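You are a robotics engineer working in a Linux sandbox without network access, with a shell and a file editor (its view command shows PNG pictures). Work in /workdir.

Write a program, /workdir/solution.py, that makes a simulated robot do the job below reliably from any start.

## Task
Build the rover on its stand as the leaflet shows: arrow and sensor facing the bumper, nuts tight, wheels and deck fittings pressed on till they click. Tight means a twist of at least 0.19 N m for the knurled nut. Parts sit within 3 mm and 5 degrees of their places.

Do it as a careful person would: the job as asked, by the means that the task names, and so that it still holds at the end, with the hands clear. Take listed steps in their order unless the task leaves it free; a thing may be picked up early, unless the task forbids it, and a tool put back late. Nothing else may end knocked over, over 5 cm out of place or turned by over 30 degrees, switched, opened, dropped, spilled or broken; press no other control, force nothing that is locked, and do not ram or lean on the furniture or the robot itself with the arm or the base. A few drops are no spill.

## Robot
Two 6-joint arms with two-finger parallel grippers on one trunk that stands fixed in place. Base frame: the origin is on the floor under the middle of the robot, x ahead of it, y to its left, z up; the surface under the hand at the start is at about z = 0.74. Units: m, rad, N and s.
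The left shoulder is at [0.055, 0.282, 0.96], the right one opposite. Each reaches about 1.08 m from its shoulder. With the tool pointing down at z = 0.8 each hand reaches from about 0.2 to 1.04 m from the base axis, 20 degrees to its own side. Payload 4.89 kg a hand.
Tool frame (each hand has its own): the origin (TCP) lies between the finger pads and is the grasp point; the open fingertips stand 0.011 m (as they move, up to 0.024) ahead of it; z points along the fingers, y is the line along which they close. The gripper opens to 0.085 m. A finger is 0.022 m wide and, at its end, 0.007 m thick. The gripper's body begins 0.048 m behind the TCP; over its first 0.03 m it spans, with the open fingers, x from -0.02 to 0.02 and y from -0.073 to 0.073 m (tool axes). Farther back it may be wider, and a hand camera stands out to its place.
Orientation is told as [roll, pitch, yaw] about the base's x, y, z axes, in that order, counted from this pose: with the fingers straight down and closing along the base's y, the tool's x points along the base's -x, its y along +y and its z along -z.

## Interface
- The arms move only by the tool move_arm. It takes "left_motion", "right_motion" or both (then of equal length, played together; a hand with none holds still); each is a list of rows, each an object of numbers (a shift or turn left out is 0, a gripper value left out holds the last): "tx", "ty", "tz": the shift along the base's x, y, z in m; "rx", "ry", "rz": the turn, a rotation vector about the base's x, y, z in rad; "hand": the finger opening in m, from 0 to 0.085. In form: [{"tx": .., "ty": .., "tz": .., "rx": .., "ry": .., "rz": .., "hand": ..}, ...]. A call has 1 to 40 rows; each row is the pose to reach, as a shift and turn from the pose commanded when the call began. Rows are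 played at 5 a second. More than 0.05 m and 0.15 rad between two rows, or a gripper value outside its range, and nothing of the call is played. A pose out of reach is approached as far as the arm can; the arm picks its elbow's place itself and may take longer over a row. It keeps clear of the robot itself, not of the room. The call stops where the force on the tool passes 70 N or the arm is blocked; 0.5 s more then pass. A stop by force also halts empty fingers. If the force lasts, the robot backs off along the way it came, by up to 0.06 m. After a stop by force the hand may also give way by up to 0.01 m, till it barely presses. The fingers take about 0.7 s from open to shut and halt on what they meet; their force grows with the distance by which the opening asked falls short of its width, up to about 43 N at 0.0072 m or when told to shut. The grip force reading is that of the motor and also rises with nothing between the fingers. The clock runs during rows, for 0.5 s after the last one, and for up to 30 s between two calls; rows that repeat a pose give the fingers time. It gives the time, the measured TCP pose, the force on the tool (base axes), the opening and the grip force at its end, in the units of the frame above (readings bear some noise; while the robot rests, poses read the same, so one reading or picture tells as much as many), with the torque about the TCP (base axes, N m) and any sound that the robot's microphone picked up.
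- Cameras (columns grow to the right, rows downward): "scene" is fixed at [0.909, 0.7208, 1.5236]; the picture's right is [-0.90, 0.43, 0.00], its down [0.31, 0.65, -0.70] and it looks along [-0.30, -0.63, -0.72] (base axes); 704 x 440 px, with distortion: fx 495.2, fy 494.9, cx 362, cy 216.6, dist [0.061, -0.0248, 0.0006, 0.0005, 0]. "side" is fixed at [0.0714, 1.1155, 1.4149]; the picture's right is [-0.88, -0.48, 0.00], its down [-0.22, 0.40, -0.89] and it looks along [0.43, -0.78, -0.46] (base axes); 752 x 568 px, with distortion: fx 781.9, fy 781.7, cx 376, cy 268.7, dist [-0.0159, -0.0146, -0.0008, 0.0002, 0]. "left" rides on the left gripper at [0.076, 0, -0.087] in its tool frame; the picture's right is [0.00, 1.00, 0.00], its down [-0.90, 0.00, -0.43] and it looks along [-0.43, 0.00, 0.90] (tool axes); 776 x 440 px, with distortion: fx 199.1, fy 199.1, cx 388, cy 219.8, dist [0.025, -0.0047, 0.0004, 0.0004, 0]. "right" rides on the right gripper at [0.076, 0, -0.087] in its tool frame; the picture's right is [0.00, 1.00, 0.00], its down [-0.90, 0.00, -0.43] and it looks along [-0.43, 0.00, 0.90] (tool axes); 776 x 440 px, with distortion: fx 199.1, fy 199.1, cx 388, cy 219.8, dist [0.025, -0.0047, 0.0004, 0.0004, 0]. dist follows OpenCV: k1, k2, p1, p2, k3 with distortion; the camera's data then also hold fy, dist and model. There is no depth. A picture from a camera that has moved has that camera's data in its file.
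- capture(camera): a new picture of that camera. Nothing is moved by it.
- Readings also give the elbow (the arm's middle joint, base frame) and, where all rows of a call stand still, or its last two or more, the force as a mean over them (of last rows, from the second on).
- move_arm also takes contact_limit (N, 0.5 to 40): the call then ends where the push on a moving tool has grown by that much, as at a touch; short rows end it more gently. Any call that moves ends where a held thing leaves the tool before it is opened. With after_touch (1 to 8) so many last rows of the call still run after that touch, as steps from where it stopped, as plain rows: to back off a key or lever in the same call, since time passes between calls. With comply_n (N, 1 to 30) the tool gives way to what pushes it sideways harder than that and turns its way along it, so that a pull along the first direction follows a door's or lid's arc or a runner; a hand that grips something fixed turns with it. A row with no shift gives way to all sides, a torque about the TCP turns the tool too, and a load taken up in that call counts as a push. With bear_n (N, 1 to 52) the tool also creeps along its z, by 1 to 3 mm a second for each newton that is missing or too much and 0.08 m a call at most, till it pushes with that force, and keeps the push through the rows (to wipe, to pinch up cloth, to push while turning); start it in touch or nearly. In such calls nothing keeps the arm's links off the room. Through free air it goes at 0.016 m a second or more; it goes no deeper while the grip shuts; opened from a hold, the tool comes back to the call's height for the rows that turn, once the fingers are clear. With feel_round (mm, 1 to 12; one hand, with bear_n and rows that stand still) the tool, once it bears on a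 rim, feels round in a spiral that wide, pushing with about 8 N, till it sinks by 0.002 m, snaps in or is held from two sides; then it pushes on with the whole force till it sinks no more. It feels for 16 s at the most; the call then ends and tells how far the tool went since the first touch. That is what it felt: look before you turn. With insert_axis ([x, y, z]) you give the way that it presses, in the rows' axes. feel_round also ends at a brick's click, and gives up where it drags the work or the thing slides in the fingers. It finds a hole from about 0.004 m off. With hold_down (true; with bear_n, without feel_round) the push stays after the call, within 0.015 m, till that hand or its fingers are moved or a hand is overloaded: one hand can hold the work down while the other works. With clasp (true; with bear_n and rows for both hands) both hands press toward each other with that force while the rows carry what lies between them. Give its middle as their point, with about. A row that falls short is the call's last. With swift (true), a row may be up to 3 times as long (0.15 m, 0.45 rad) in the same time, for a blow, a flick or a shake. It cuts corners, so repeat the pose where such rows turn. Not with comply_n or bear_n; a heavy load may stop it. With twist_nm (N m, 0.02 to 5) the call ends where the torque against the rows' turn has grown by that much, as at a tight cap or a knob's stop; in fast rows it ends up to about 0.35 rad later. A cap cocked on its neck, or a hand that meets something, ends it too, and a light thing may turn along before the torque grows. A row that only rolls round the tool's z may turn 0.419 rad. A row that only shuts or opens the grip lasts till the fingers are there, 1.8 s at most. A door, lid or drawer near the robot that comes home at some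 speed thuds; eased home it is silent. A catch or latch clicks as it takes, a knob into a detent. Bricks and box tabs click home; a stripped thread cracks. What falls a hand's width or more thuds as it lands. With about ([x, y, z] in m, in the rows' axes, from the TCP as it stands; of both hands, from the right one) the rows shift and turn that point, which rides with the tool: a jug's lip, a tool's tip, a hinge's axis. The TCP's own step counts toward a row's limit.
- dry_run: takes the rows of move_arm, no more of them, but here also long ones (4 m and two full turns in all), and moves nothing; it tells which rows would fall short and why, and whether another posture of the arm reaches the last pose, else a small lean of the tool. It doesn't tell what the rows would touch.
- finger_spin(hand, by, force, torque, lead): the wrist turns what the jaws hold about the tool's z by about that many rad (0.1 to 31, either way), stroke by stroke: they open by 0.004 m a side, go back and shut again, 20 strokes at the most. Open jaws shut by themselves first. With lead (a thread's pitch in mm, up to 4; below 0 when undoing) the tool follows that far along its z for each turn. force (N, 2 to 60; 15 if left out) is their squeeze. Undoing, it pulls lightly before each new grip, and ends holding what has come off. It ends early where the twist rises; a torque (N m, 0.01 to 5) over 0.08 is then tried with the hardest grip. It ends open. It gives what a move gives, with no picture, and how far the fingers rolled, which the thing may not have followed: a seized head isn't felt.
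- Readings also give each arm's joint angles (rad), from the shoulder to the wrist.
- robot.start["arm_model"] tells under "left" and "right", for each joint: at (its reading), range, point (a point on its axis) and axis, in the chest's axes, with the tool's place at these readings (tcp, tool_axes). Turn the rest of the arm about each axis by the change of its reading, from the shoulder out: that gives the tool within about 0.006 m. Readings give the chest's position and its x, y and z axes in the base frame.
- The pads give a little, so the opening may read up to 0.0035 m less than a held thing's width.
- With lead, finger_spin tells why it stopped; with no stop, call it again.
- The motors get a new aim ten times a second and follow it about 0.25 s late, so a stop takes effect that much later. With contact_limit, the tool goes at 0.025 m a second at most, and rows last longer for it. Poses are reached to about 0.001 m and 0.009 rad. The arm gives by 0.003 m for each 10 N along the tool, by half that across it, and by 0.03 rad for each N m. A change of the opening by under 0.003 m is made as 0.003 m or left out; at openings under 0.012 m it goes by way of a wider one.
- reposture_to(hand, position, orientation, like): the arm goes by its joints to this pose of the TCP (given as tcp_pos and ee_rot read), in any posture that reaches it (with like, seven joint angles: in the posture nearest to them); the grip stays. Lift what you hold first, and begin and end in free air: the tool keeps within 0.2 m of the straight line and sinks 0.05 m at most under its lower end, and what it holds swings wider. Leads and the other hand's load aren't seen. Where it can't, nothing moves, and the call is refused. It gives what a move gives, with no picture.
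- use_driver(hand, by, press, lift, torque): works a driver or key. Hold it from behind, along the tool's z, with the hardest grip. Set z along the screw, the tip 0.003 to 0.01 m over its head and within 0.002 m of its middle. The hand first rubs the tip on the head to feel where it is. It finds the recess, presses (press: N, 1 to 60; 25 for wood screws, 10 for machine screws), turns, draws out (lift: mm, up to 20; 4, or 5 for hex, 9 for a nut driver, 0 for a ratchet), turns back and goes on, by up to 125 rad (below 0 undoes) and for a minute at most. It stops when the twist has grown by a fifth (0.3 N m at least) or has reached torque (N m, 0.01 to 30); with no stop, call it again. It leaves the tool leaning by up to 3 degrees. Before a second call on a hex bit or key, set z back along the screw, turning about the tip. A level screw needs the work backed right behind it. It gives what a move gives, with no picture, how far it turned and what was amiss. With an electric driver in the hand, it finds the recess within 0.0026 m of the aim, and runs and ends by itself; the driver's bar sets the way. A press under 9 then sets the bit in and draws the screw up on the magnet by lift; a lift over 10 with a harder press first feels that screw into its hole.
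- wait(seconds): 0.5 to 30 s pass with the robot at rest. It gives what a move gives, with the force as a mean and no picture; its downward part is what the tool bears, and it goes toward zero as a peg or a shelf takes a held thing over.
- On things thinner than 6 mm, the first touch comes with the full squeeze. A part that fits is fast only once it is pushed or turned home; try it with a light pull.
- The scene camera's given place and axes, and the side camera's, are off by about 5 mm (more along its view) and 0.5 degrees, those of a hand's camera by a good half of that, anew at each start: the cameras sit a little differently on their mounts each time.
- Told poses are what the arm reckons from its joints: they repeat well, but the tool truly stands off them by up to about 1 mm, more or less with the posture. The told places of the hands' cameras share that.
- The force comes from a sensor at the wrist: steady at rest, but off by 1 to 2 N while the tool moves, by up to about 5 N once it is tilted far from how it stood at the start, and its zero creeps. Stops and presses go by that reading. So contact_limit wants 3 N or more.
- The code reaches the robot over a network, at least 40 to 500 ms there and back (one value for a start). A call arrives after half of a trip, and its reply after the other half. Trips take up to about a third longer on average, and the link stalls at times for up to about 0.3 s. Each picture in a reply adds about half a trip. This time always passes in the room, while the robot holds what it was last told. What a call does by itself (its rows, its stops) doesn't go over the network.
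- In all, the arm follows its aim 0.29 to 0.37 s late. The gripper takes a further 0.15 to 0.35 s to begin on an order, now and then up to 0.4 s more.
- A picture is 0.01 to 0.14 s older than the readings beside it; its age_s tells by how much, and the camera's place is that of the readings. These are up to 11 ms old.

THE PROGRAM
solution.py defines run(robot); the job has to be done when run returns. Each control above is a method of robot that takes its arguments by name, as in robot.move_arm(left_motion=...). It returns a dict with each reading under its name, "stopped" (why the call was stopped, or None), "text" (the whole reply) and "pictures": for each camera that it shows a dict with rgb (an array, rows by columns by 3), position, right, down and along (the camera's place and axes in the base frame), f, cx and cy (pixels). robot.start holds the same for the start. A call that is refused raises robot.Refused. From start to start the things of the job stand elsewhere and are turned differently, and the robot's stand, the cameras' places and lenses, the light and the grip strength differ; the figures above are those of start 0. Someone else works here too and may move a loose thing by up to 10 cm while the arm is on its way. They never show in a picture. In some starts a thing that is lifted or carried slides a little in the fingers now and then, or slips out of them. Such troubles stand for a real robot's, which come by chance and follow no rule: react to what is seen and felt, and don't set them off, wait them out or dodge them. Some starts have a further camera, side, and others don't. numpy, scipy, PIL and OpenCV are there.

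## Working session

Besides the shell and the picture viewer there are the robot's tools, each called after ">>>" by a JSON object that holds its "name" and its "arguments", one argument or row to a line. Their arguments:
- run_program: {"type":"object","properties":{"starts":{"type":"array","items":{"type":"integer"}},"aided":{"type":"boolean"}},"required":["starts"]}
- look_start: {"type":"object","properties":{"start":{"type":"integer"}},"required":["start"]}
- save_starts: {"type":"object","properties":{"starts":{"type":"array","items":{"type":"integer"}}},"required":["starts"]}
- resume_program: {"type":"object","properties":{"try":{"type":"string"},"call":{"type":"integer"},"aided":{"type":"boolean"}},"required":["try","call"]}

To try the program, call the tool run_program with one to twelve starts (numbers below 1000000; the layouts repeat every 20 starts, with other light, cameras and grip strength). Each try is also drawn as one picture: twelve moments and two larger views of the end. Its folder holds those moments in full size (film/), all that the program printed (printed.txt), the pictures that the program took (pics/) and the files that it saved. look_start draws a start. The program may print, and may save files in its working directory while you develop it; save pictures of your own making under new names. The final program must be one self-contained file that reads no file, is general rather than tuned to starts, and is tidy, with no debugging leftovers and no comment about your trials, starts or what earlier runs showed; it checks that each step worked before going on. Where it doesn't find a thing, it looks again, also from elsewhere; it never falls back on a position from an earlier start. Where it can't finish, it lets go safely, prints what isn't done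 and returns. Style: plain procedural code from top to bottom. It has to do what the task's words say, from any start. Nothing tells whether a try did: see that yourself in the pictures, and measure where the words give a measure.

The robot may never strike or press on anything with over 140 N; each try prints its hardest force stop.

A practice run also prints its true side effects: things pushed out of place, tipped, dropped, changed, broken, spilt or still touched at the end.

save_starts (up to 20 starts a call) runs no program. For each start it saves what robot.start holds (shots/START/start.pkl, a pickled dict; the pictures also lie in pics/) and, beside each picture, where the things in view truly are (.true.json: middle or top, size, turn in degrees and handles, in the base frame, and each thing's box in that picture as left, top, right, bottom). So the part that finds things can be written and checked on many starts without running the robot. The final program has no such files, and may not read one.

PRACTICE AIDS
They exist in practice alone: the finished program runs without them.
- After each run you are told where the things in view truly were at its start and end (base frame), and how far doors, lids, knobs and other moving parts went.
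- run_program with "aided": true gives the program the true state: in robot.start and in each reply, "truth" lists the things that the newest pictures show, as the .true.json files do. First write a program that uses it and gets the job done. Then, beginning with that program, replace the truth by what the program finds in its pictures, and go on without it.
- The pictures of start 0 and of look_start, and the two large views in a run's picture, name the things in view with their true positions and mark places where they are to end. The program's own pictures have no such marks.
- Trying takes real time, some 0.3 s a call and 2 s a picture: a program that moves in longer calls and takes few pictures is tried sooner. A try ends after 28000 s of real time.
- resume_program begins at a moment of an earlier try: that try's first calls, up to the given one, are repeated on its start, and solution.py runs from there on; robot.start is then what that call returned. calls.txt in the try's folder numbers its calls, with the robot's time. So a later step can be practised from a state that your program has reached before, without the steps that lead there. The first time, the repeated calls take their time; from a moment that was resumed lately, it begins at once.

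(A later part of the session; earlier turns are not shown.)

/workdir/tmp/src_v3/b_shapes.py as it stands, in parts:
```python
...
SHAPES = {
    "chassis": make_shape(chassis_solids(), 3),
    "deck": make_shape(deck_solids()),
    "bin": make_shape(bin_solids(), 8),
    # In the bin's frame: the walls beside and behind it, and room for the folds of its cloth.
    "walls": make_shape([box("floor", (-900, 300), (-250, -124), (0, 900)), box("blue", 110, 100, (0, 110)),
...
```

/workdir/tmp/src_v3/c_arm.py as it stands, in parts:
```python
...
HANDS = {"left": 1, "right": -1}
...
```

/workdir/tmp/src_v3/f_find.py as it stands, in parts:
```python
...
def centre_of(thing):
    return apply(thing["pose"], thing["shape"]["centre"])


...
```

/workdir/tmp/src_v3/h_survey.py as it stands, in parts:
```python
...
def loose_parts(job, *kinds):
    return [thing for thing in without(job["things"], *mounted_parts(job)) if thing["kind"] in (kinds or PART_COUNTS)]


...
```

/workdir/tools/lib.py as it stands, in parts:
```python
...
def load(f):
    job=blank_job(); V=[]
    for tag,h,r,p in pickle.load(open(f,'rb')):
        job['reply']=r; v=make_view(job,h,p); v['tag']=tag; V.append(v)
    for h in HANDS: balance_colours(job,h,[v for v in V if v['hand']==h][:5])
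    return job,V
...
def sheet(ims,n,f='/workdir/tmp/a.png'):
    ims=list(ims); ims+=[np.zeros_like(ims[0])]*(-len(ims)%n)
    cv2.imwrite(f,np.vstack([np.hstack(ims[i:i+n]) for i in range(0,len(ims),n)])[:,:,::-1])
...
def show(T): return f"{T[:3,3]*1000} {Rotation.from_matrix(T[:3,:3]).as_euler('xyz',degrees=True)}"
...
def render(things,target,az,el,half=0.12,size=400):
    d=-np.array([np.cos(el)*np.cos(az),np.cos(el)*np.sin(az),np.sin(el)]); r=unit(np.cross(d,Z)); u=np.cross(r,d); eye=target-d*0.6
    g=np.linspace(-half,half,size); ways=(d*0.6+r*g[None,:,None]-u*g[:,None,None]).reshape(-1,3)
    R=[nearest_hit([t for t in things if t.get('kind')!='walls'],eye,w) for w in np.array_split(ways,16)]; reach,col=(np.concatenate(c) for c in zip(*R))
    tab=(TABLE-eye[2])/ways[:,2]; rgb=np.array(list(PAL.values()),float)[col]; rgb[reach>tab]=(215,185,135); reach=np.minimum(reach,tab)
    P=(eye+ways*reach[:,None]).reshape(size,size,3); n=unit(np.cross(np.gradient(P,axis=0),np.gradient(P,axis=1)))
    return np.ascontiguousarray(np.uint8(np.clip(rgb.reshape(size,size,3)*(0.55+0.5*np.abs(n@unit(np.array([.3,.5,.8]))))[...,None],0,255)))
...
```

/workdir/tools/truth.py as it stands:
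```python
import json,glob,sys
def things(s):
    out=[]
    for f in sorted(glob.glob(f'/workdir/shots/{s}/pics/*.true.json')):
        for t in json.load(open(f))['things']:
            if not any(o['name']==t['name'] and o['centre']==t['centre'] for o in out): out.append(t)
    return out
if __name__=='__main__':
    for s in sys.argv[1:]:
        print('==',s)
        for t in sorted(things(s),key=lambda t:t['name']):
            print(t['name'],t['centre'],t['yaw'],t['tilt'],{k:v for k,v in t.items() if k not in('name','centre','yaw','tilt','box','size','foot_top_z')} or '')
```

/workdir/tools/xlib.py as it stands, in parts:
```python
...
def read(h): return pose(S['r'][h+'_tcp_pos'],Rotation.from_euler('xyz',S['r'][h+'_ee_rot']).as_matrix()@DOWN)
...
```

```bash
cd /workdir; cat > tools/tr.sh <<'E'
#!/bin/bash
# tr.sh RUN FROM TO : trace lines of calls FROM..TO
awk -v a=${2:-0} -v b=${3:-99999} '/^\[/{split(substr($0,2),p,"|"); n=p[1]+0} n>=a && n<=b' /workdir/runs/$1/trace.txt | grep -v "^          " | grep -v "move_arm.*contact F" | cut -c1-${W:-210}
E
chmod +x tools/tr.sh; grep -n "==" runs/019_start101/trace.txt | cut -c1-60 | tr '\n' ';'; echo; tools/tr.sh 019_start101 190 470
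```

```text
4:[64|94] == front left motor real 339s;15:[96|183] == front right motor real 459s;26:[129|242] == rear left motor real 544s;38:[162|304] == rear right motor real 631s;49:[197|363] == battery real 715s;59:[230|420] == deck real 805s;69:[262|474] == deck real 883s;88:[301|538] == front nut real 980s;102:[337|756] == front nut real 1307s;108:[353|784] == front nut real 1343s;130:[396|868] == front nut real 1546s;152:[439|960] == front nut real 1738s;172:[480|1046] == front nut real 1862s;177:[488|1057] == front nut real 1878s;182:[508|1078] == front nut real 1911s;202:[552|1168] == front nut real 2043s;222:[593|1254] == front nut real 2161s;
[197|363]  refit motor True 0.90 [653.8 -61.5 779.3][  0.2   0.7 179.8] moved [-0.1 -0.5  0.2]
[197|363]  seated rear right motor True [0.2 0.5 0.1][ 0.1 -0.7 -0.2]
[197|363] == battery real 715s
[204|374]  refit battery True 1.37 [698.7 347.5 761.1][-0.3  1.5 -6.7] moved [-0.  -0.3 -0.1]
[204|374]  plan left battery seat least 0.8 cost 0.45 w 69 pick spin -7 lean 2 room [5.2] place spin 0 lean 0 room [6.] grip [-0.   0.  13.7] 2.7s
[209|386]  approach left short -0.1 off [-0.2 -0.3 -0.1][-0.1 -0.1 -0.1] F [-0.7 -0.5  0.9]
[212|391]  pick True w 0.0699
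[219|404]  rover True 0.62 [0.2 0.5 0.2][0.1 0.  0.1] helper [0.2 0.7 0.6]
[219|404]  line_up True grip change [-0.5  0.1 13.3][ 0.2 -3.6 -0.2] [0.36, 1.01] w 0.0699
[222|411]  approach left short 1.8 off [ 0.3 -0.   1.8][0.2 0.  0. ] F [-1.  -0.4  3.1]
[230|420]  refit battery True 1.30 [600.5  -9.2 778.2][   0.2   -2.4 -179.9] moved [-0.  -0.1  1.7]
[230|420]  seated battery True [ 0.2 -0.1  0.4][-0.1  2.3  0. ]
[230|420] == deck real 805s
[236|431]  refit deck True 1.48 [699.3 196.9 766.2][-0.1  0.  85. ] moved [-5.4 -9.5  9.8]
[236|431]  plan left deck seat least 0.8 cost 0.57 w 56 pick spin 85 lean 0 room [12.] place spin 0 lean 0 room [4.7] grip [-0.   0.  12.9] 6.7s
[241|447]  approach left short 0.4 off [ 0.6 -0.   0.4][ 0.1 -0.  -0. ] F [-0.4 -0.4  0.8]
[244|452]  pick True w 0.0559
[246|455]  move_arm left {} | stopped in row 5 (left hand): the held thing left the tool; the commanded pose is now the measured one F [-0.5, -0.2, -0.2] w 0.006
[246|455]  travel failed left [600.3  -9.  843.3][-179.9   -0.  -179.9] at [662.6 120.4 856.3][ 179.8    0.1 -126.8]
[248|458]  search deck [662.6 120.3 896.3]
[256|466]  find deck [(np.float64(1.68), array([678.5, 148.5, 762. ]))]
[262|474]  refit deck True 1.59 [678.4 147.8 765.9][ 2.6 -8.8 68.3] moved [-0. -0.  0.]
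[262|474] == deck real 883s
[268|483]  refit deck True 1.61 [678.3 147.9 766.1][ 2.4 -8.7 68.3] moved [-0.1  0.1  0.1]
[268|483]  plan left deck seat least 0.8 cost 0.87 w 56 pick spin 68 lean 9 room [9.] place spin 0 lean 0 room [4.7] grip [-0.   0.  12.9] 0.4s
[273|492]  approach left short -0.1 off [ 0.   0.3 -0.1][0.  0.1 0.1] F [-0.9 -0.4  0.9]
[276|497]  pick True w 0.0559
[283|512]  rover True 0.56 [-0.1 -0.   0.7][0. 0. 0.] helper [0.2 1.2 0.8]
[283|512]  line_up True grip change [0.  0.2 0.1][-0.2 -0.2 -0. ] [1.09, 1.08] w 0.0559
[286|520]  approach left short 4.3 off [ 0.5 -0.2  4.3][-0.1 -0.3 -0.2] F [-1.  -0.7  2.2]
[293|528]  press/ease 0.0006896561053056049 
[301|538]  refit deck True 1.35 [599.6  -8.9 800.7][-0.1 -0.1 -0.2] moved [-0.  -0.2 -0.6]
[301|538]  seated deck True [-0.6  0.2  0.1][ 0.  -0.1 -0.2]
[301|538] == front nut real 980s
[308|548]  refit nut True 1.16 [ 518.1 -125.8  748.7][   4.5  -13.5 -103.6] moved [-0.4  0.  -0.4]
[308|548]  plan right nut seat least 0.8 cost 0.52 w 25 pick spin -70 lean 14 room [2.9] place spin 0 lean 0 room [6.5] grip [-0.  -0.  22.4] 1.4s
[314|561]  approach right short 0.3 off [-0.8  0.4  0.1][ 0.1  0.  -0.1] F [ 1.   1.1 -0.4]
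[317|565]  pick True w 0.0231
[323|576]  rover True 0.62 [-0.2 -1.   0.4][-0.  -0.  -0.1] helper [-0.8 -0.1  0.1]
[323|576]  line_up True grip change [-0.7 -0.   0.6][0.  0.9 0. ] [1.02, 1.02] w 0.0231
[326|584]  approach right short 6.4 off [0.1 0.6 6.4][-0.2 -0.2  0.3] F [0.8 1.  0. ]
[327|649]  finger_spin right {'by': 31, 'force': 15, 'torque': 0.26, 'lead': 1.0} | fingers rolled: 17.802 strokes: 7 F [0.3, 0.8, -0.7] w 0.0351
[328|711]  finger_spin right {'by': 31, 'force': 15, 'torque': 0.26, 'lead': 1.0} | fingers rolled: 15.708 strokes: 6 F [0.6, 0.5, -0.8] w 0.0351
[329|747]  finger_spin right {'by': 31, 'force': 15, 'torque': 0.26, 'lead': 1.0} | fingers rolled: 4.625 strokes: 4 stopped: the twist at the wrist rose to the torque asked for F [0.7, 1.0, -0.4] w 0.0351
[337|756]  refit nut True 1.22 [521.3  -9.7 807.9][  -3.9   -3.1 -148.7] moved [-1.4 -0.6 -0.2]
[337|756]  seated front nut False [-0.3  0.1 -0.4][1.9 4.6 0.4]
[337|756] == front nut real 1307s
[344|768]  refit nut True 1.32 [521.6  -9.3 807.5][ 0.5  0.5 79.9] moved [ 0.3  0.4 -0.4]
[344|768]  plan left nut seat least 0.8 cost 0.27 w 25 pick spin 4 lean 1 room [3.5] place spin -12 lean 0 room [4.5] grip [-0.  -0.  20.4] 1.3s
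[349|778]  approach left short 0.5 off [-0.1  0.2  0.5][0.1 0.1 0.2] F [-0.1 -0.3  0.9]
[353|784]  pick False w 0.0328
[353|784] == front nut real 1343s
[359|790]  refit nut True 1.34 [521.8  -8.4 807.5][  0.3   0.4 -88.7] moved [ 0.2  0.9 -0. ]
[359|790]  plan left nut seat least 0.8 cost 0.28 w 25 pick spin -21 lean 1 room [3.5] place spin -27 lean 0 room [4.5] grip [-0.  -0.  20.4] 1.4s
[364|801]  approach left short -0.2 off [ 0.4 -0.  -0.2][-0.1 -0.  -0.2] F [-0.1 -0.5  0.5]
[367|806]  pick True w 0.0239
[373|819]  rover False 0.10 [0. 0. 0.][0. 0. 0.] helper [-1.   0.4 -0.6]
[373|819]  find rover []
[373|819]  line_up False grip change [0. 0. 0.][0. 0. 0.] [] w 0.0231
[378|832]  rover False 0.10 [0. 0. 0.][0. 0. 0.] helper [-0.6  0.2 -0.4]
[378|832]  find rover []
[378|832]  line_up False grip change [0. 0. 0.][0. 0. 0.] [] w 0.0231
[383|845]  rover False 0.10 [0. 0. 0.][0. 0. 0.] helper [-0.8  0.6 -0.4]
[383|845]  find rover []
[383|845]  line_up False grip change [0. 0. 0.][0. 0. 0.] [] w 0.0231
[388|858]  rover False 0.10 [0. 0. 0.][0. 0. 0.] helper [-0.7  0.3 -0.4]
[388|858]  find rover []
[388|858]  line_up False grip change [0. 0. 0.][0. 0. 0.] [] w 0.0231
[388|858]  put_aside
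[392|864]  travel failed left [414.5  59.8 799.9][180.   0. 150.] at [413.9  58.4 807.8][179.4   1.  149.8]
[393|864]  move_arm left {} | stopped in row 1 (left hand): the force on the tool passed its limit at 81 N (the readings are from after the stop); the commanded pose is now the measured one F [-3.2, 1.6, 5.2] w
[393|864]  travel failed left [414.5  59.8 799.9][180.   0. 150.] at [414.7  58.8 808.8][178.9   0.6 149.8]
[396|868]  travel failed left [414.5  59.8 797.9][180.   0. 180.] at [415.7  56.9 805.9][-179.7    0.6  179.8]
[396|868] == front nut real 1546s
[404|879]  quick beacon True 1.21 [ 517.5 -453.   748.7][  87.5  -20.3 -112. ] moved [1.1 0.3 2.6]
[404|879]  refit nut True 1.25 [ 523.8 -380.1  756.5][ 1.3  1.6 42. ] moved [ 0.4 -0.   0.2]
[404|879]  plan right nut seat least 0.8 cost 0.22 w 25 pick spin 3 lean 2 room [4.3] place spin 33 lean 0 room [4.5] grip [-0.  -0.  20.4] 1.1s
[409|889]  approach right short -0.0 off [ 0.1  0.2 -0. ][-0.1 -0.2  0.3] F [ 0.5  1.3 -0.3]
[412|894]  pick True w 0.0231
[415|903]  move_arm left {} | heard: thud, thud F [0.5, -2.3, -0.1] w 0.0853
[418|908]  rover False 0.11 [0. 0. 0.][0. 0. 0.] helper [-1.   0.5  0.6]
[418|908]  find rover []
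[418|908]  line_up False grip change [0. 0. 0.][0. 0. 0.] [] w 0.0231
[423|922]  rover False 0.11 [0. 0. 0.][0. 0. 0.] helper [-0.8  0.4  0.4]
[423|922]  find rover []
[423|922]  line_up False grip change [0. 0. 0.][0. 0. 0.] [] w 0.0231
[428|935]  rover False 0.11 [0. 0. 0.][0. 0. 0.] helper [-0.8  0.4  0.5]
[428|935]  find rover []
[428|935]  line_up False grip change [0. 0. 0.][0. 0. 0.] [] w 0.0231
[433|948]  rover False 0.11 [0. 0. 0.][0. 0. 0.] helper [-0.9  0.3  0.4]
[433|948]  find rover []
[433|948]  line_up False grip change [0. 0. 0.][0. 0. 0.] [] w 0.0231
[433|948]  put_aside
[437|956]  approach right short 3.8 off [-0.1  0.   3.8][-0.1  0.1 -0.1] F [ 0.9  1.4 -0.3]
[439|960] == front nut real 1738s
[445|966]  refit nut True 0.85 [414.3 -80.2 747.1][  1.5  -3.3 150.2] moved [ 0.1 -0.1 -0.2]
[445|966]  plan right nut seat least 0.8 cost 0.29 w 25 pick spin -5 lean 4 room [3.4] place spin 33 lean 0 room [4.5] grip [ 0.   0.  20.4] 0.8s
[450|976]  approach right short -0.1 off [ 0.5 -0.3 -0.2][0.1 0.1 0. ] F [ 1.2  0.8 -0.7]
[453|980]  pick True w 0.0231
[459|994]  rover False 0.11 [0. 0. 0.][0. 0. 0.] helper [-0.7  0.5  0.5]
[459|994]  find rover []
[459|994]  line_up False grip change [0. 0. 0.][0. 0. 0.] [] w 0.0231
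[464|1008]  rover False 0.12 [0. 0. 0.][0. 0. 0.] helper [-0.9  0.2  0.3]
[464|1008]  find rover []
[464|1008]  line_up False grip change [0. 0. 0.][0. 0. 0.] [] w 0.0231
[469|1020]  rover False 0.11 [0. 0. 0.][0. 0. 0.] helper [-0.6  0.5  0.5]
[469|1020]  find rover []
[469|1020]  line_up False grip change [0. 0. 0.][0. 0. 0.] [] w 0.0231
```

```bash
cd /workdir; grep -n "==" runs/019_start109/trace.txt | cut -d: -f2 | cut -c1-40 | tr '\n' ';' | sed 's/real [0-9]*s//g'; echo; W=190 tools/tr.sh 019_start109 725 920
```

```text
[64|114] == front left motor ;[96|200] == front left motor ;[128|262] == front right motor ;[161|328] == rear left motor ;[194|393] == rear right motor ;[229|463] == battery ;[262|530] == deck ;[294|592] == deck ;[326|654] == front nut ;[361|884] == rear nut ;[398|1118] == front left wheel real 1837;[431|1185] == front right wheel real 192;[464|1252]  == press wheels;[507|1342] == rear left wheel ;[539|1404] == rear right wheel real 2238;[572|1474]  == press wheels;[616|1569] == board ;[667|1678] == sensor ;[712|1772] == antenna ;[745|1834] == antenna ;[766|1894] == antenna ;[785|1941] == antenna ;[804|1990] == antenna ;[823|2039] == antenna ;[842|2087] == antenna ;[861|2137] == antenna ;[880|2182] == antenna ;[899|2229] == antenna ;
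[727|1809]  pick True w 0.0128
[729|1813]  move_arm right {} | heard: thud stopped in row 6 (right hand): the held thing left the tool; the commanded pose is now the measured one F [0.1, -0.5, 0.4] w 0.0
[729|1813]  travel failed right [788.9 -42.8 863.5][-179.6   14.9 -174.4] at [ 825.2 -177.   889.2][-179.6   14.9 -172. ]
[731|1816]  search antenna [ 815.  -178.2  927.7]
[739|1825]  find antenna [(np.float64(1.21), array([ 838.6, -203.8,  754.1]))]
[745|1834]  refit antenna True 1.13 [ 849.6 -237.   758. ][-103.    63.2    6.7] moved [-0.1  0.5  0.3]
[745|1834] == antenna real 3038s
[751|1843]  refit antenna True 1.09 [ 849.8 -237.1  757.9][-101.1   58.     9. ] moved [ 0.1 -0.1 -0.1]
[751|1843]  plan right antenna REST least 0.8 cost 2.63 w 13 pick spin -72 lean 16 room [0.9] place spin 0 lean 0 room [7.] grip [-16.   0.  23.] 18.1s
[756|1873]  approach right short -0.3 off [ 0.4 -0.1 -0.2][ 0.1 -0.1 -0.2] F [-0.8 -0.2  0.2]
[759|1878]  pick True w 0.0123
[764|1890]  approach right short 4.4 off [0.  0.4 4.4][ 0.2 -0.2  0.1] F [ 0.3 -0.4  1.5]
[766|1894] == antenna real 3115s
[772|1902]  refit antenna True 1.07 [ 600.3 -125.7  748.3][ 104.5  -74.1 -102.8] moved [-0.6  4.1  1.5]
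[772|1902]  plan right antenna REST least 0.8 cost 2.02 w 13 pick spin 1 lean 4 room [3.5] place spin 0 lean 0 room [5.5] grip [-16.    0.   21.5] 14.3s
[777|1926]  approach right short 0.3 off [-0.5 -0.5  0.2][-0.1  0.   0.1] F [ 0.2 -0.2  1.4]
[780|1930]  pick True w 0.0128
[783|1938]  approach right short 4.5 off [ 0.5 -0.   4.5][-0.  -0.   0.2] F [ 0.7 -0.1  2.6]
[785|1941] == antenna real 3187s
[791|1949]  refit antenna True 1.11 [ 601.3 -131.   748.1][-93.9   0.7  89.6] moved [ 0.  -0.5  1.3]
[791|1949]  plan right antenna REST least 0.8 cost 2.03 w 13 pick spin -0 lean 4 room [3.4] place spin 0 lean 0 room [5.5] grip [-16.   -0.   21.5] 15.4s
[796|1975]  approach right short -0.3 off [-0.2  0.5 -0.3][ 0.2 -0.1 -0.1] F [ 0.1 -0.2  1.5]
[799|1980]  pick True w 0.0128
[802|1987]  approach right short 3.9 off [0.6 0.4 3.9][-0.1  0.1  0.1] F [ 0.8 -0.7  1.9]
[804|1990] == antenna real 3252s
[810|1999]  refit antenna True 1.10 [ 600.8 -129.6  748.2][ 160.4  -85.9 -160.2] moved [-0.4  0.3  2. ]
[810|1999]  plan right antenna REST least 0.8 cost 2.03 w 13 pick spin 0 lean 4 room [3.4] place spin 0 lean 0 room [5.5] grip [-16.   -0.   21.5] 14.8s
[815|2024]  approach right short 0.0 off [-0.   0.3  0. ][ 0.2  0.3 -0.1] F [ 0.2 -0.4  1. ]
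[818|2029]  pick True w 0.0128
[821|2036]  approach right short 3.6 off [0.2 0.1 3.6][ 0.1  0.  -0. ] F [ 0.1 -0.6  1.8]
[823|2039] == antenna real 3309s
[829|2047]  refit antenna True 1.11 [ 601.1 -130.   748.2][-102.8  -72.1  102.2] moved [0.1 0.2 2.3]
[829|2047]  plan right antenna REST least 0.8 cost 2.03 w 13 pick spin -0 lean 4 room [3.4] place spin 0 lean 0 room [5.5] grip [-16.    0.   21.5] 15.8s
[834|2072]  approach right short 0.3 off [0.2 0.1 0.3][0.3 0.1 0.1] F [ 0.8 -0.2  0.5]
[837|2077]  pick True w 0.0128
[840|2084]  approach right short 4.3 off [0.4 0.4 4.3][ 0.2 -0.2  0.1] F [ 0.1 -0.1  2.3]
[842|2087] == antenna real 3369s
[848|2094]  refit antenna True 1.10 [ 600.8 -129.8  748.4][ 98.1 -60.9 -97. ] moved [-0.4  0.1  1.8]
[848|2094]  plan right antenna REST least 0.8 cost 2.01 w 13 pick spin 0 lean 4 room [3.7] place spin 0 lean 0 room [5.5] grip [-16.    0.   21.5] 17.4s
[853|2122]  approach right short -0.3 off [-0.5  0.3 -0.4][-0.2  0.1 -0.1] F [ 0.3 -0.4  0.8]
[856|2126]  pick True w 0.0128
[859|2133]  approach right short 4.0 off [0.4 0.2 4. ][ 0.1  0.2 -0. ] F [ 1.6 -0.8  2.1]
[861|2137] == antenna real 3438s
[867|2145]  refit antenna True 1.12 [ 600.9 -126.5  748.2][ 156.   -85.7 -154.6] moved [-0.2  3.5  2. ]
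[867|2145]  plan right antenna REST least 0.8 cost 2.02 w 13 pick spin 1 lean 4 room [3.5] place spin 0 lean 0 room [5.5] grip [-16.    0.   21.5] 12.6s
[872|2167]  approach right short 0.3 off [-0.2 -0.6  0.2][-0.2 -0.   0. ] F [ 0.1 -0.5  0.5]
[875|2172]  pick True w 0.0128
[878|2179]  approach right short 4.5 off [ 0.2 -0.1  4.5][-0.1 -0.1 -0.2] F [ 0.6 -0.9  1.6]
[880|2182] == antenna real 3494s
[886|2190]  refit antenna True 1.14 [ 600.7 -130.9  748.3][-93.9   0.4  89.7] moved [-0.3 -0.4  1.4]
[886|2190]  plan right antenna REST least 0.8 cost 2.02 w 13 pick spin -0 lean 4 room [3.5] place spin 0 lean 0 room [5.5] grip [-16.    0.   21.5] 14.6s
[891|2213]  approach right short 0.0 off [ 0.1 -0.1  0. ][ 0.  -0.2 -0.3] F [-0.2  0.2  1.3]
[894|2218]  pick True w 0.0128
[897|2225]  approach right short 4.5 off [0.3 0.2 4.5][-0.  -0.2 -0.1] F [ 0.3 -0.5  1.6]
[899|2229] == antenna real 3553s
[905|2237]  refit antenna True 1.11 [ 600.2 -130.   748. ][ 157.4  -85.7 -157.5] moved [-0.9  0.   1.2]
[905|2237]  plan right antenna REST least 0.8 cost 2.05 w 13 pick spin -0 lean 4 room [3.2] place spin 0 lean 0 room [5.5] grip [-16.    0.   21.5] 13.5s
[910|2260]  approach right short 0.4 off [-0.1  0.2  0.4][-0.  -0.  -0.1] F [ 0.4 -0.7  0.2]
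[913|2265]  pick True w 0.0128
[916|2272]  approach right short 4.1 off [ 0.2 -0.1  4.1][-0.1 -0.1  0.2] F [ 0.6 -0.3  1.8]
[919|2279]  cpu {'call': 6, 'travel': 10, 'fit_edges': 83, 'refined': 41, 'best_fit': 58, 'find': 37, 'fit_camera': 14, 'survey': 51, 'look_round': 15, 'refit': 37, 'plan_move': 179, 'pick':
```

```bash
cd /workdir; grep -n "==" runs/019_start118/trace.txt | cut -d: -f2 | cut -c1-40 | tr '\n' ';' | sed 's/real [0-9]*s//g'; echo; W=190 tools/tr.sh 019_start118 640 920
```

```text
[64|103] == front left motor ;[96|192] == front right motor ;[109|217] == front right motor ;[141|275] == rear left motor ;[174|338] == rear right motor ;[209|405] == battery ;[242|470] == deck ;[274|546] == front nut ;[309|769] == rear nut ;[345|997] == front left wheel ;[378|1062] == front right wheel real 169;[411|1128]  == press wheels;[452|1214] == rear left wheel ;[484|1272] == rear right wheel real 1965;[517|1337]  == press wheels;[559|1427] == board ;[603|1506] == sensor ;[631|1591] == sensor ;[645|1641] == sensor ;[670|1714] == sensor ;[698|1784] == sensor ;[726|1854] == sensor ;[754|1916] == sensor ;[782|1977] == sensor ;[810|2040] == sensor ;[838|2106] == sensor ;
[645|1641]  refit beacon True 1.24 [ 661.3 -421.4  758.2][ 64.5 -88.9 111.2] moved [-20.7   6.8  10.1]
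[645|1641]  pick False w 0.0847
[645|1641] == sensor real 2831s
[651|1650]  refit sensor True 1.15 [ 864.8 -380.4  767.7][161.4 -86.2 132.3] moved [ 0.1  0.1 -0. ]
[651|1650]  plan right beacon REST least 0.8 cost 0.20 w 35 pick spin 86 lean 0 room [4.2] place spin 0 lean 0 room [5.9] grip [-0.  10.3 16.7] 31.0s
[657|1688]  refit beacon True 1.21 [ 661.2 -421.1  758.2][-91.1 -74.5 -93.9] moved [-0.1  0.3  0. ]
[662|1697]  approach right short 0.4 off [0.6 0.1 0.4][ 0.1  0.2 -0.2] F [-0.2  1.4  0.6]
[665|1702]  pick True w 0.0352
[668|1711]  approach right short 4.8 off [-0.2 -0.2  4.8][ 0.1  0.2 -0.1] F [0.2 1.9 1. ]
[670|1714] == sensor real 2968s
[678|1725]  refit sensor True 1.19 [ 864.6 -380.6  767.4][165.2 -86.6 128.4] moved [-0.2 -0.2 -0.3]
[678|1725]  plan right antenna REST least 0.8 cost 0.43 w 13 pick spin 90 lean 0 room [3.8] place spin 0 lean 0 room [5.5] grip [16.   0.  21.5] 19.6s
[684|1755]  refit antenna True 0.92 [ 564.6 -115.2  748.6][  94.1    2.5 -179.9] moved [-0.3  0.1  2. ]
[690|1768]  approach right short -0.1 off [-0.2  0.4 -0.1][-0.   0.1  0.3] F [0.  1.8 0.4]
[693|1772]  pick True w 0.0127
[696|1781]  approach right short 4.9 off [ 0.3 -0.   4.9][-0.2  0.1  0.2] F [-0.1  1.9  1.1]
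[698|1784] == sensor real 3085s
[706|1794]  refit sensor True 1.19 [ 864.8 -380.5  767.5][167.6 -86.5 126. ] moved [0.2 0.1 0.1]
[706|1794]  plan right antenna REST least 0.8 cost 0.37 w 13 pick spin 0 lean 0 room [4.3] place spin 0 lean 0 room [5.5] grip [16.   0.  21.5] 23.4s
[712|1828]  refit antenna True 0.96 [529.9 -79.2 748.9][98.5 59.9 97.3] moved [0.3 0.5 1.7]
[718|1839]  approach right short 0.0 off [ 0.4 -0.1 -0. ][-0.1 -0.1 -0.1] F [-0.8  1.8  0.4]
[721|1844]  pick True w 0.0127
[724|1850]  approach right short 5.1 off [0.2 0.3 5.1][ 0.  0. -0.] F [-0.4  1.8  1. ]
[726|1854] == sensor real 3198s
[734|1864]  refit sensor True 1.17 [ 864.8 -380.6  767.9][164.6 -86.5 128.9] moved [ 0.1 -0.1  0.4]
[734|1864]  plan right antenna REST least 0.8 cost 0.35 w 13 pick spin -0 lean 0 room [3.1] place spin 0 lean 0 room [4.] grip [16.  0. 20.] 17.0s
[740|1891]  refit antenna True 0.97 [530.  -79.  749.5][105.8  74.4 104.9] moved [0.5 0.2 2. ]
[746|1901]  approach right short 0.5 off [-0.1 -0.2  0.5][0.  0.1 0.2] F [-0.6  1.6 -0.4]
[749|1906]  pick True w 0.0127
[752|1912]  approach right short 5.9 off [0.1 0.2 5.9][ 0.1 -0.2  0. ] F [-0.5  1.7  0.7]
[754|1916] == sensor real 3290s
[762|1926]  refit sensor True 1.20 [ 864.7 -380.6  767.5][167.3 -86.3 126.2] moved [-0.2  0.  -0.4]
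[762|1926]  plan right antenna REST least 0.8 cost 0.30 w 13 pick spin -0 lean 0 room [3.8] place spin 0 lean 0 room [4.] grip [16.  0. 20.] 15.1s
[768|1951]  refit antenna True 0.96 [530.4 -78.7 749.1][-97.2 -54.1 -84.3] moved [0.9 0.6 0.9]
[774|1962]  approach right short 0.2 off [ 0.7 -0.2  0.2][ 0.1 -0.1  0.1] F [-0.4  2.  -0.7]
[777|1966]  pick True w 0.0127
[780|1972]  approach right short 5.0 off [-0. -0.  5.][0.1 0.  0.1] F [0.  1.3 0.6]
[782|1977] == sensor real 3382s
[790|1986]  refit sensor True 1.18 [ 864.9 -380.8  767.8][166.4 -86.3 127.2] moved [ 0.2 -0.2  0.4]
[790|1986]  plan right antenna REST least 0.8 cost 0.35 w 13 pick spin 0 lean 0 room [3.1] place spin 0 lean 0 room [4.] grip [16.  0. 20.] 16.9s
[796|2014]  refit antenna True 0.99 [529.6 -79.5 748.9][110.9  77.9 110.3] moved [0.3 0.1 1.5]
[802|2024]  approach right short -0.1 off [ 0.4 -0.5 -0.1][-0.1  0.1 -0.2] F [ 0.2  1.5 -0.3]
[805|2029]  pick True w 0.0127
[808|2036]  approach right short 4.2 off [0.1 0.4 4.2][0.  0.  0.1] F [0.1 1.8 1. ]
[810|2040] == sensor real 3485s
[818|2049]  refit sensor True 1.18 [ 864.8 -380.6  767.5][166.  -86.7 127.6] moved [-0.1  0.2 -0.3]
[818|2049]  plan right antenna REST least 0.8 cost 0.40 w 13 pick spin 0 lean 0 room [3.7] place spin 0 lean 0 room [5.5] grip [16.   0.  21.5] 20.6s
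[824|2080]  refit antenna True 1.01 [529.8 -79.6 749.4][-99.7  63.9 -98.6] moved [ 0.3 -0.3  2.9]
[830|2090]  approach right short 0.3 off [0.4 0.1 0.2][0.1 0.  0.1] F [-0.8  1.6  0. ]
[833|2095]  pick True w 0.0127
[836|2102]  approach right short 5.6 off [ 0.4 -0.2  5.6][0.2 0.2 0.1] F [0.  1.4 0.5]
[838|2106] == sensor real 3583s
[846|2116]  refit sensor True 1.19 [ 864.8 -380.6  767.6][167.1 -86.  126.5] moved [ 0.1 -0.   0.1]
[846|2116]  plan right antenna REST least 0.8 cost 0.32 w 13 pick spin 0 lean 0 room [3.5] place spin 0 lean 0 room [4.] grip [16.  0. 20.] 16.9s
[852|2143]  refit antenna True 1.00 [530.  -79.2 749.2][-105.7  -74.5  -75. ] moved [0.4 0.7 1.3]
[858|2153]  approach right short 0.1 off [ 0.6 -0.3  0.1][ 0.1  0.1 -0.2] F [-0.3  1.3  0. ]
[861|2157]  pick True w 0.0127
[864|2164]  approach right short 5.5 off [0.7 0.1 5.5][ 0.2 -0.2  0.2] F [-0.3  1.9  0.7]
[867|2170]  cpu {'call': 6, 'travel': 9, 'fit_edges': 82, 'refined': 39, 'best_fit': 51, 'find': 29, 'fit_camera': 20, 'survey': 56, 'look_round': 16, 'refit': 41, 'plan_move': 292, 'pick': 
```

```bash
cd /workdir; W=190 tools/tr.sh 019_start118 603 645; ls runs/019_start118 | tr '\n' ' '; cat tools/lib.py; cat tmp/v2.py
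```

```text
[603|1506]  refit board True 1.05 [751.5 -10.4 802. ][-0.  -0.  -0.4] moved [-0.7  0.4  1.5]
[603|1506]  seated board True [-0.7 -0.3  1. ][ 0.  -0.2  0.2]
[603|1506] == sensor real 2323s
[610|1520]  refit sensor True 1.13 [ 864.7 -380.5  767.3][166.5 -86.9 127.2] moved [ 0.1  0.2 -0.5]
[610|1520]  plan right antenna REST least 0.8 cost 1.87 w 13 pick spin -9 lean 30 room [1.6] place spin 90 lean 60 room [1.7] grip [ 3.   0.  35.4] 56.5s
[616|1559]  refit antenna True 1.04 [ 888.2 -339.7  759.3][  0.1   0.1 178.7] moved [ 0.  -0.   0.2]
[621|1569]  approach right short -0.4 off [ 0.8 -0.1 -0.1][ 0.1  0.1 -0.2] F [0.7 0.5 1.2]
[624|1574]  pick True w 0.0127
[629|1587]  approach right short 4.4 off [-0.1 -0.2  4.4][ 0.3 -0.1  0.2] F [2.9 0.7 0.2]
[631|1591] == sensor real 2601s
[639|1604]  refit sensor True 1.14 [ 864.7 -380.5  767.7][167.7 -86.4 125.9] moved [-0.  -0.3 -0.1]
[639|1604]  plan right beacon REST least 0.8 cost 0.85 w 18 pick spin -53 lean 28 room [3.7] place spin 0 lean 30 room [3.6] grip [-12.1  -0.   28.4] 45.5s
[645|1641]  refit beacon True 1.24 [ 661.3 -421.4  758.2][ 64.5 -88.9 111.2] moved [-20.7   6.8  10.1]
[645|1641]  pick False w 0.0847
[645|1641] == sensor real 2831s
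calls.txt film film.png pics printed.txt sheet_0064_front_left_motor.jpg sheet_0096_front_right_motor.jpg sheet_0109_front_right_motor.jpg sheet_0141_rear_left_motor.jpg sheet_0174_rear_right_motor.jpg sheet_0209_battery.jpg sheet_0242_deck.jpg sheet_0274_front_nut.jpg sheet_0309_rear_nut.jpg sheet_0345_front_left_wheel.jpg sheet_0378_front_right_wheel.jpg sheet_0452_rear_left_wheel.jpg sheet_0484_rear_right_wheel.jpg sheet_0559_board.jpg sheet_0603_sensor.jpg sheet_0631_sensor.jpg sheet_0645_sensor.jpg sheet_0670_sensor.jpg sheet_0698_sensor.jpg sheet_0726_sensor.jpg sheet_0754_sensor.jpg sheet_0782_sensor.jpg sheet_0810_sensor.jpg sheet_0838_sensor.jpg solution.py state_0064_front_left_motor.pkl state_0096_front_right_motor.pkl state_0109_front_right_motor.pkl state_0141_rear_left_motor.pkl state_0174_rear_right_motor.pkl state_0209_battery.pkl state_0242_deck.pkl state_0274_front_nut.pkl state_0309_rear_nut.pkl state_0345_front_left_wheel.pkl state_0378_front_right_wheel.pkl state_0411_press.pkl state_0452_rear_left_wheel.pkl state_0484_rear_right_wheel.pkl state_0517_press.pkl state_0559_board.pkl state_0603_sensor.pkl state_0631_sensor.pkl state_0645_sensor.pkl state_0670_sensor.pkl state_0698_sensor.pkl state_0726_sensor.pkl state_0754_sensor.pkl state_0782_sensor.pkl state_0810_sensor.pkl state_0838_sensor.pkl state_0867_end.pkl trace.txt views.pkl """offline: load the program's sources and logs"""
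import sys,pickle,glob,time; sys.path.insert(0,'/workdir/tools')
for _f in sorted(glob.glob('/workdir/src/[a-z]_*.py')): exec(compile(open(_f).read(),_f,'exec'))
import truth
np.set_printoptions(suppress=True,linewidth=200,precision=2)
NAMES={'battery pack':'battery','controller board':'board','gear motor':'motor','knurled nut':'nut','range sensor':'sensor','rover wheel':'wheel','signal beacon':'beacon','stub antenna':'antenna','top deck':'deck'}
def blank_job():
    job={'random':np.random.default_rng(0),'clicks':0}
    for h in HANDS: job[h]={'mount':np.eye(4),'shift':np.zeros(3),'balance':np.ones(3,np.float32),'offset':np.zeros(3)}
    return job
def load(f):
    job=blank_job(); V=[]
    for tag,h,r,p in pickle.load(open(f,'rb')):
        job['reply']=r; v=make_view(job,h,p); v['tag']=tag; V.append(v)
    for h in HANDS: balance_colours(job,h,[v for v in V if v['hand']==h][:5])
    return job,V
def overlay(job,thing,v,others=(),size=300,dots=True):
    C=camera_pose(job,v); sh=thing['shape']; U=project(v,apply(inverse(C)@thing['pose'],sh['corners']))
    c=(U.min(0)+U.max(0))/2; s=size/(np.ptp(U,axis=0).max()+16)
    M=np.array([[s,0,size/2-s*c[0]],[0,s,size/2-s*c[1]]]); im=cv2.warpAffine(v['lens']['rgb'],M,(size,size),flags=cv2.INTER_CUBIC)
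    im=(255*(im/255.)**0.8).astype(np.uint8)
    e=visible_edges(job,thing,v,list(others))
    if len(e['chosen']) and dots:
        t=edge_errors(job,thing,v,e,1.5); u=project(v,apply(inverse(C),t['points']))
        for p,f,x in zip((u-c)*s+size/2,t['found'],t['expected']): cv2.circle(im,(int(p[0]*8),int(p[1]*8)),9,(0,255,0) if f>0.4 else (255,0,255) if x>0 else (0,200,255),-1,cv2.LINE_AA,3)
    return np.ascontiguousarray(im[::-1,::-1])
def sheet(ims,n,f='/workdir/tmp/a.png'):
    ims=list(ims); ims+=[np.zeros_like(ims[0])]*(-len(ims)%n)
    cv2.imwrite(f,np.vstack([np.hstack(ims[i:i+n]) for i in range(0,len(ims),n)])[:,:,::-1])
def label(im,t): cv2.putText(im,t,(3,13),0,0.45,(255,255,0),1,cv2.LINE_AA); return im
def show(T): return f"{T[:3,3]*1000} {Rotation.from_matrix(T[:3,:3]).as_euler('xyz',degrees=True)}"
PAL={"floor":(190,160,110),"black":(45,45,45),"grey":(130,130,135),"white":(235,235,235),"steel":(190,190,200),"red":(190,30,40),"yellow":(220,190,30),"brass":(170,120,20),"orange":(240,120,10),"green":(20,130,50),"teal":(0,140,140),"blue":(30,70,180)}
def render(things,target,az,el,half=0.12,size=400):
    d=-np.array([np.cos(el)*np.cos(az),np.cos(el)*np.sin(az),np.sin(el)]); r=unit(np.cross(d,Z)); u=np.cross(r,d); eye=target-d*0.6
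    g=np.linspace(-half,half,size); ways=(d*0.6+r*g[None,:,None]-u*g[:,None,None]).reshape(-1,3)
    R=[nearest_hit([t for t in things if t.get('kind')!='walls'],eye,w) for w in np.array_split(ways,16)]; reach,col=(np.concatenate(c) for c in zip(*R))
    tab=(TABLE-eye[2])/ways[:,2]; rgb=np.array(list(PAL.values()),float)[col]; rgb[reach>tab]=(215,185,135); reach=np.minimum(reach,tab)
    P=(eye+ways*reach[:,None]).reshape(size,size,3); n=unit(np.cross(np.gradient(P,axis=0),np.gradient(P,axis=1)))
    return np.ascontiguousarray(np.uint8(np.clip(rgb.reshape(size,size,3)*(0.55+0.5*np.abs(n@unit(np.array([.3,.5,.8]))))[...,None],0,255)))
def tilt(T): return f"({np.degrees(np.arctan2(-T[1,0],-T[0,0])):.0f},{np.degrees(angle(T[:3,2],-Z)):.0f})"
exec(open('/workdir/tools/lib.py').read())
def restore(f):
    job = pickle.load(open(f, "rb"))
    for t in job["things"] + [job[h]["held"] for h in HANDS if job[h]["held"]]: t["shape"] = SHAPES[t["kind"]]
    return job
job=restore('runs/018_start12/state_0344_sensor.pkl')
V=pickle.load(open('runs/018_start12/views.pkl','rb'))
for call in (340,352):
  v=[v for v in V if v['call']==call][0]; T=tool_pose(job,v)
  for ahead in (0.0252,0.04):
    tool=T@pose((0,0,ahead)); P,M=gripper_points(0.0235); print(show(tool))
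    for t in job['things']:
        L=apply(inverse(t['pose']),apply(tool,P)); g=depths(t['shape'],L).min(1); i=g.argmin()
        if g[i]<0.025:
            S=apply(inverse(tool)@t['pose'],t['shape']['skin']); d=depths(gripper_shape(0.0235),S).min(1); j=d.argmin()
            print('  ',t['kind'],f'{g[i]*1000:.1f}',P[i]*1000,'| thing pt',f'{d[j]*1000:.1f}',S[j]*1000)
```

```bash
cd /workdir; cat >> tools/lib.py <<'E'
def restore(f):
    job = pickle.load(open(f, "rb"))
    for t in job["things"] + [job[h]["held"] for h in HANDS if job[h]["held"]]: t["shape"] = SHAPES[t["kind"]]
    return job
def state(run, call): return restore(glob.glob(f'/workdir/runs/{run}/state_{call:04d}_*.pkl')[0])
E
export OMP_NUM_THREADS=1 OPENBLAS_NUM_THREADS=1
cat > tmp/v3.py <<'E'
exec(open('/workdir/tools/lib.py').read())
job=state('019_start118',603)
s=loose_parts(job,'sensor')[0]; c=centre_of(s); print(show(s['pose']), s['pose'][2,:3])
for t in job['things']:
    if t['kind'] in ('bin','walls','right tray','antenna','beacon'): print(t['kind'],show(t['pose']))
ims=[render(job['things'],c,az,el,0.09) for az,el in ((3.14,1.4),(3.14,0.5),(4.7,0.4))]
sheet(ims,3)
E
python3 tmp/v3.py
```

```text
[ 864.56 -380.65  767.76] [172.52 -86.63 120.96] [ 1.    0.01 -0.06]
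bin [ 980.47 -597.33  739.48] [  0.04  -0.02 179.99]
walls [ 980.47 -597.33  739.48] [0. 0. 0.]
right tray [ 762.44 -204.43  748.7 ] [   0.      0.   -179.97]
antenna [ 888.23 -339.95  759.57] [   0.06    0.08 -175.8 ]
beacon [ 681.99 -428.17  748.05] [-16.86 -27.14 -18.64]
```

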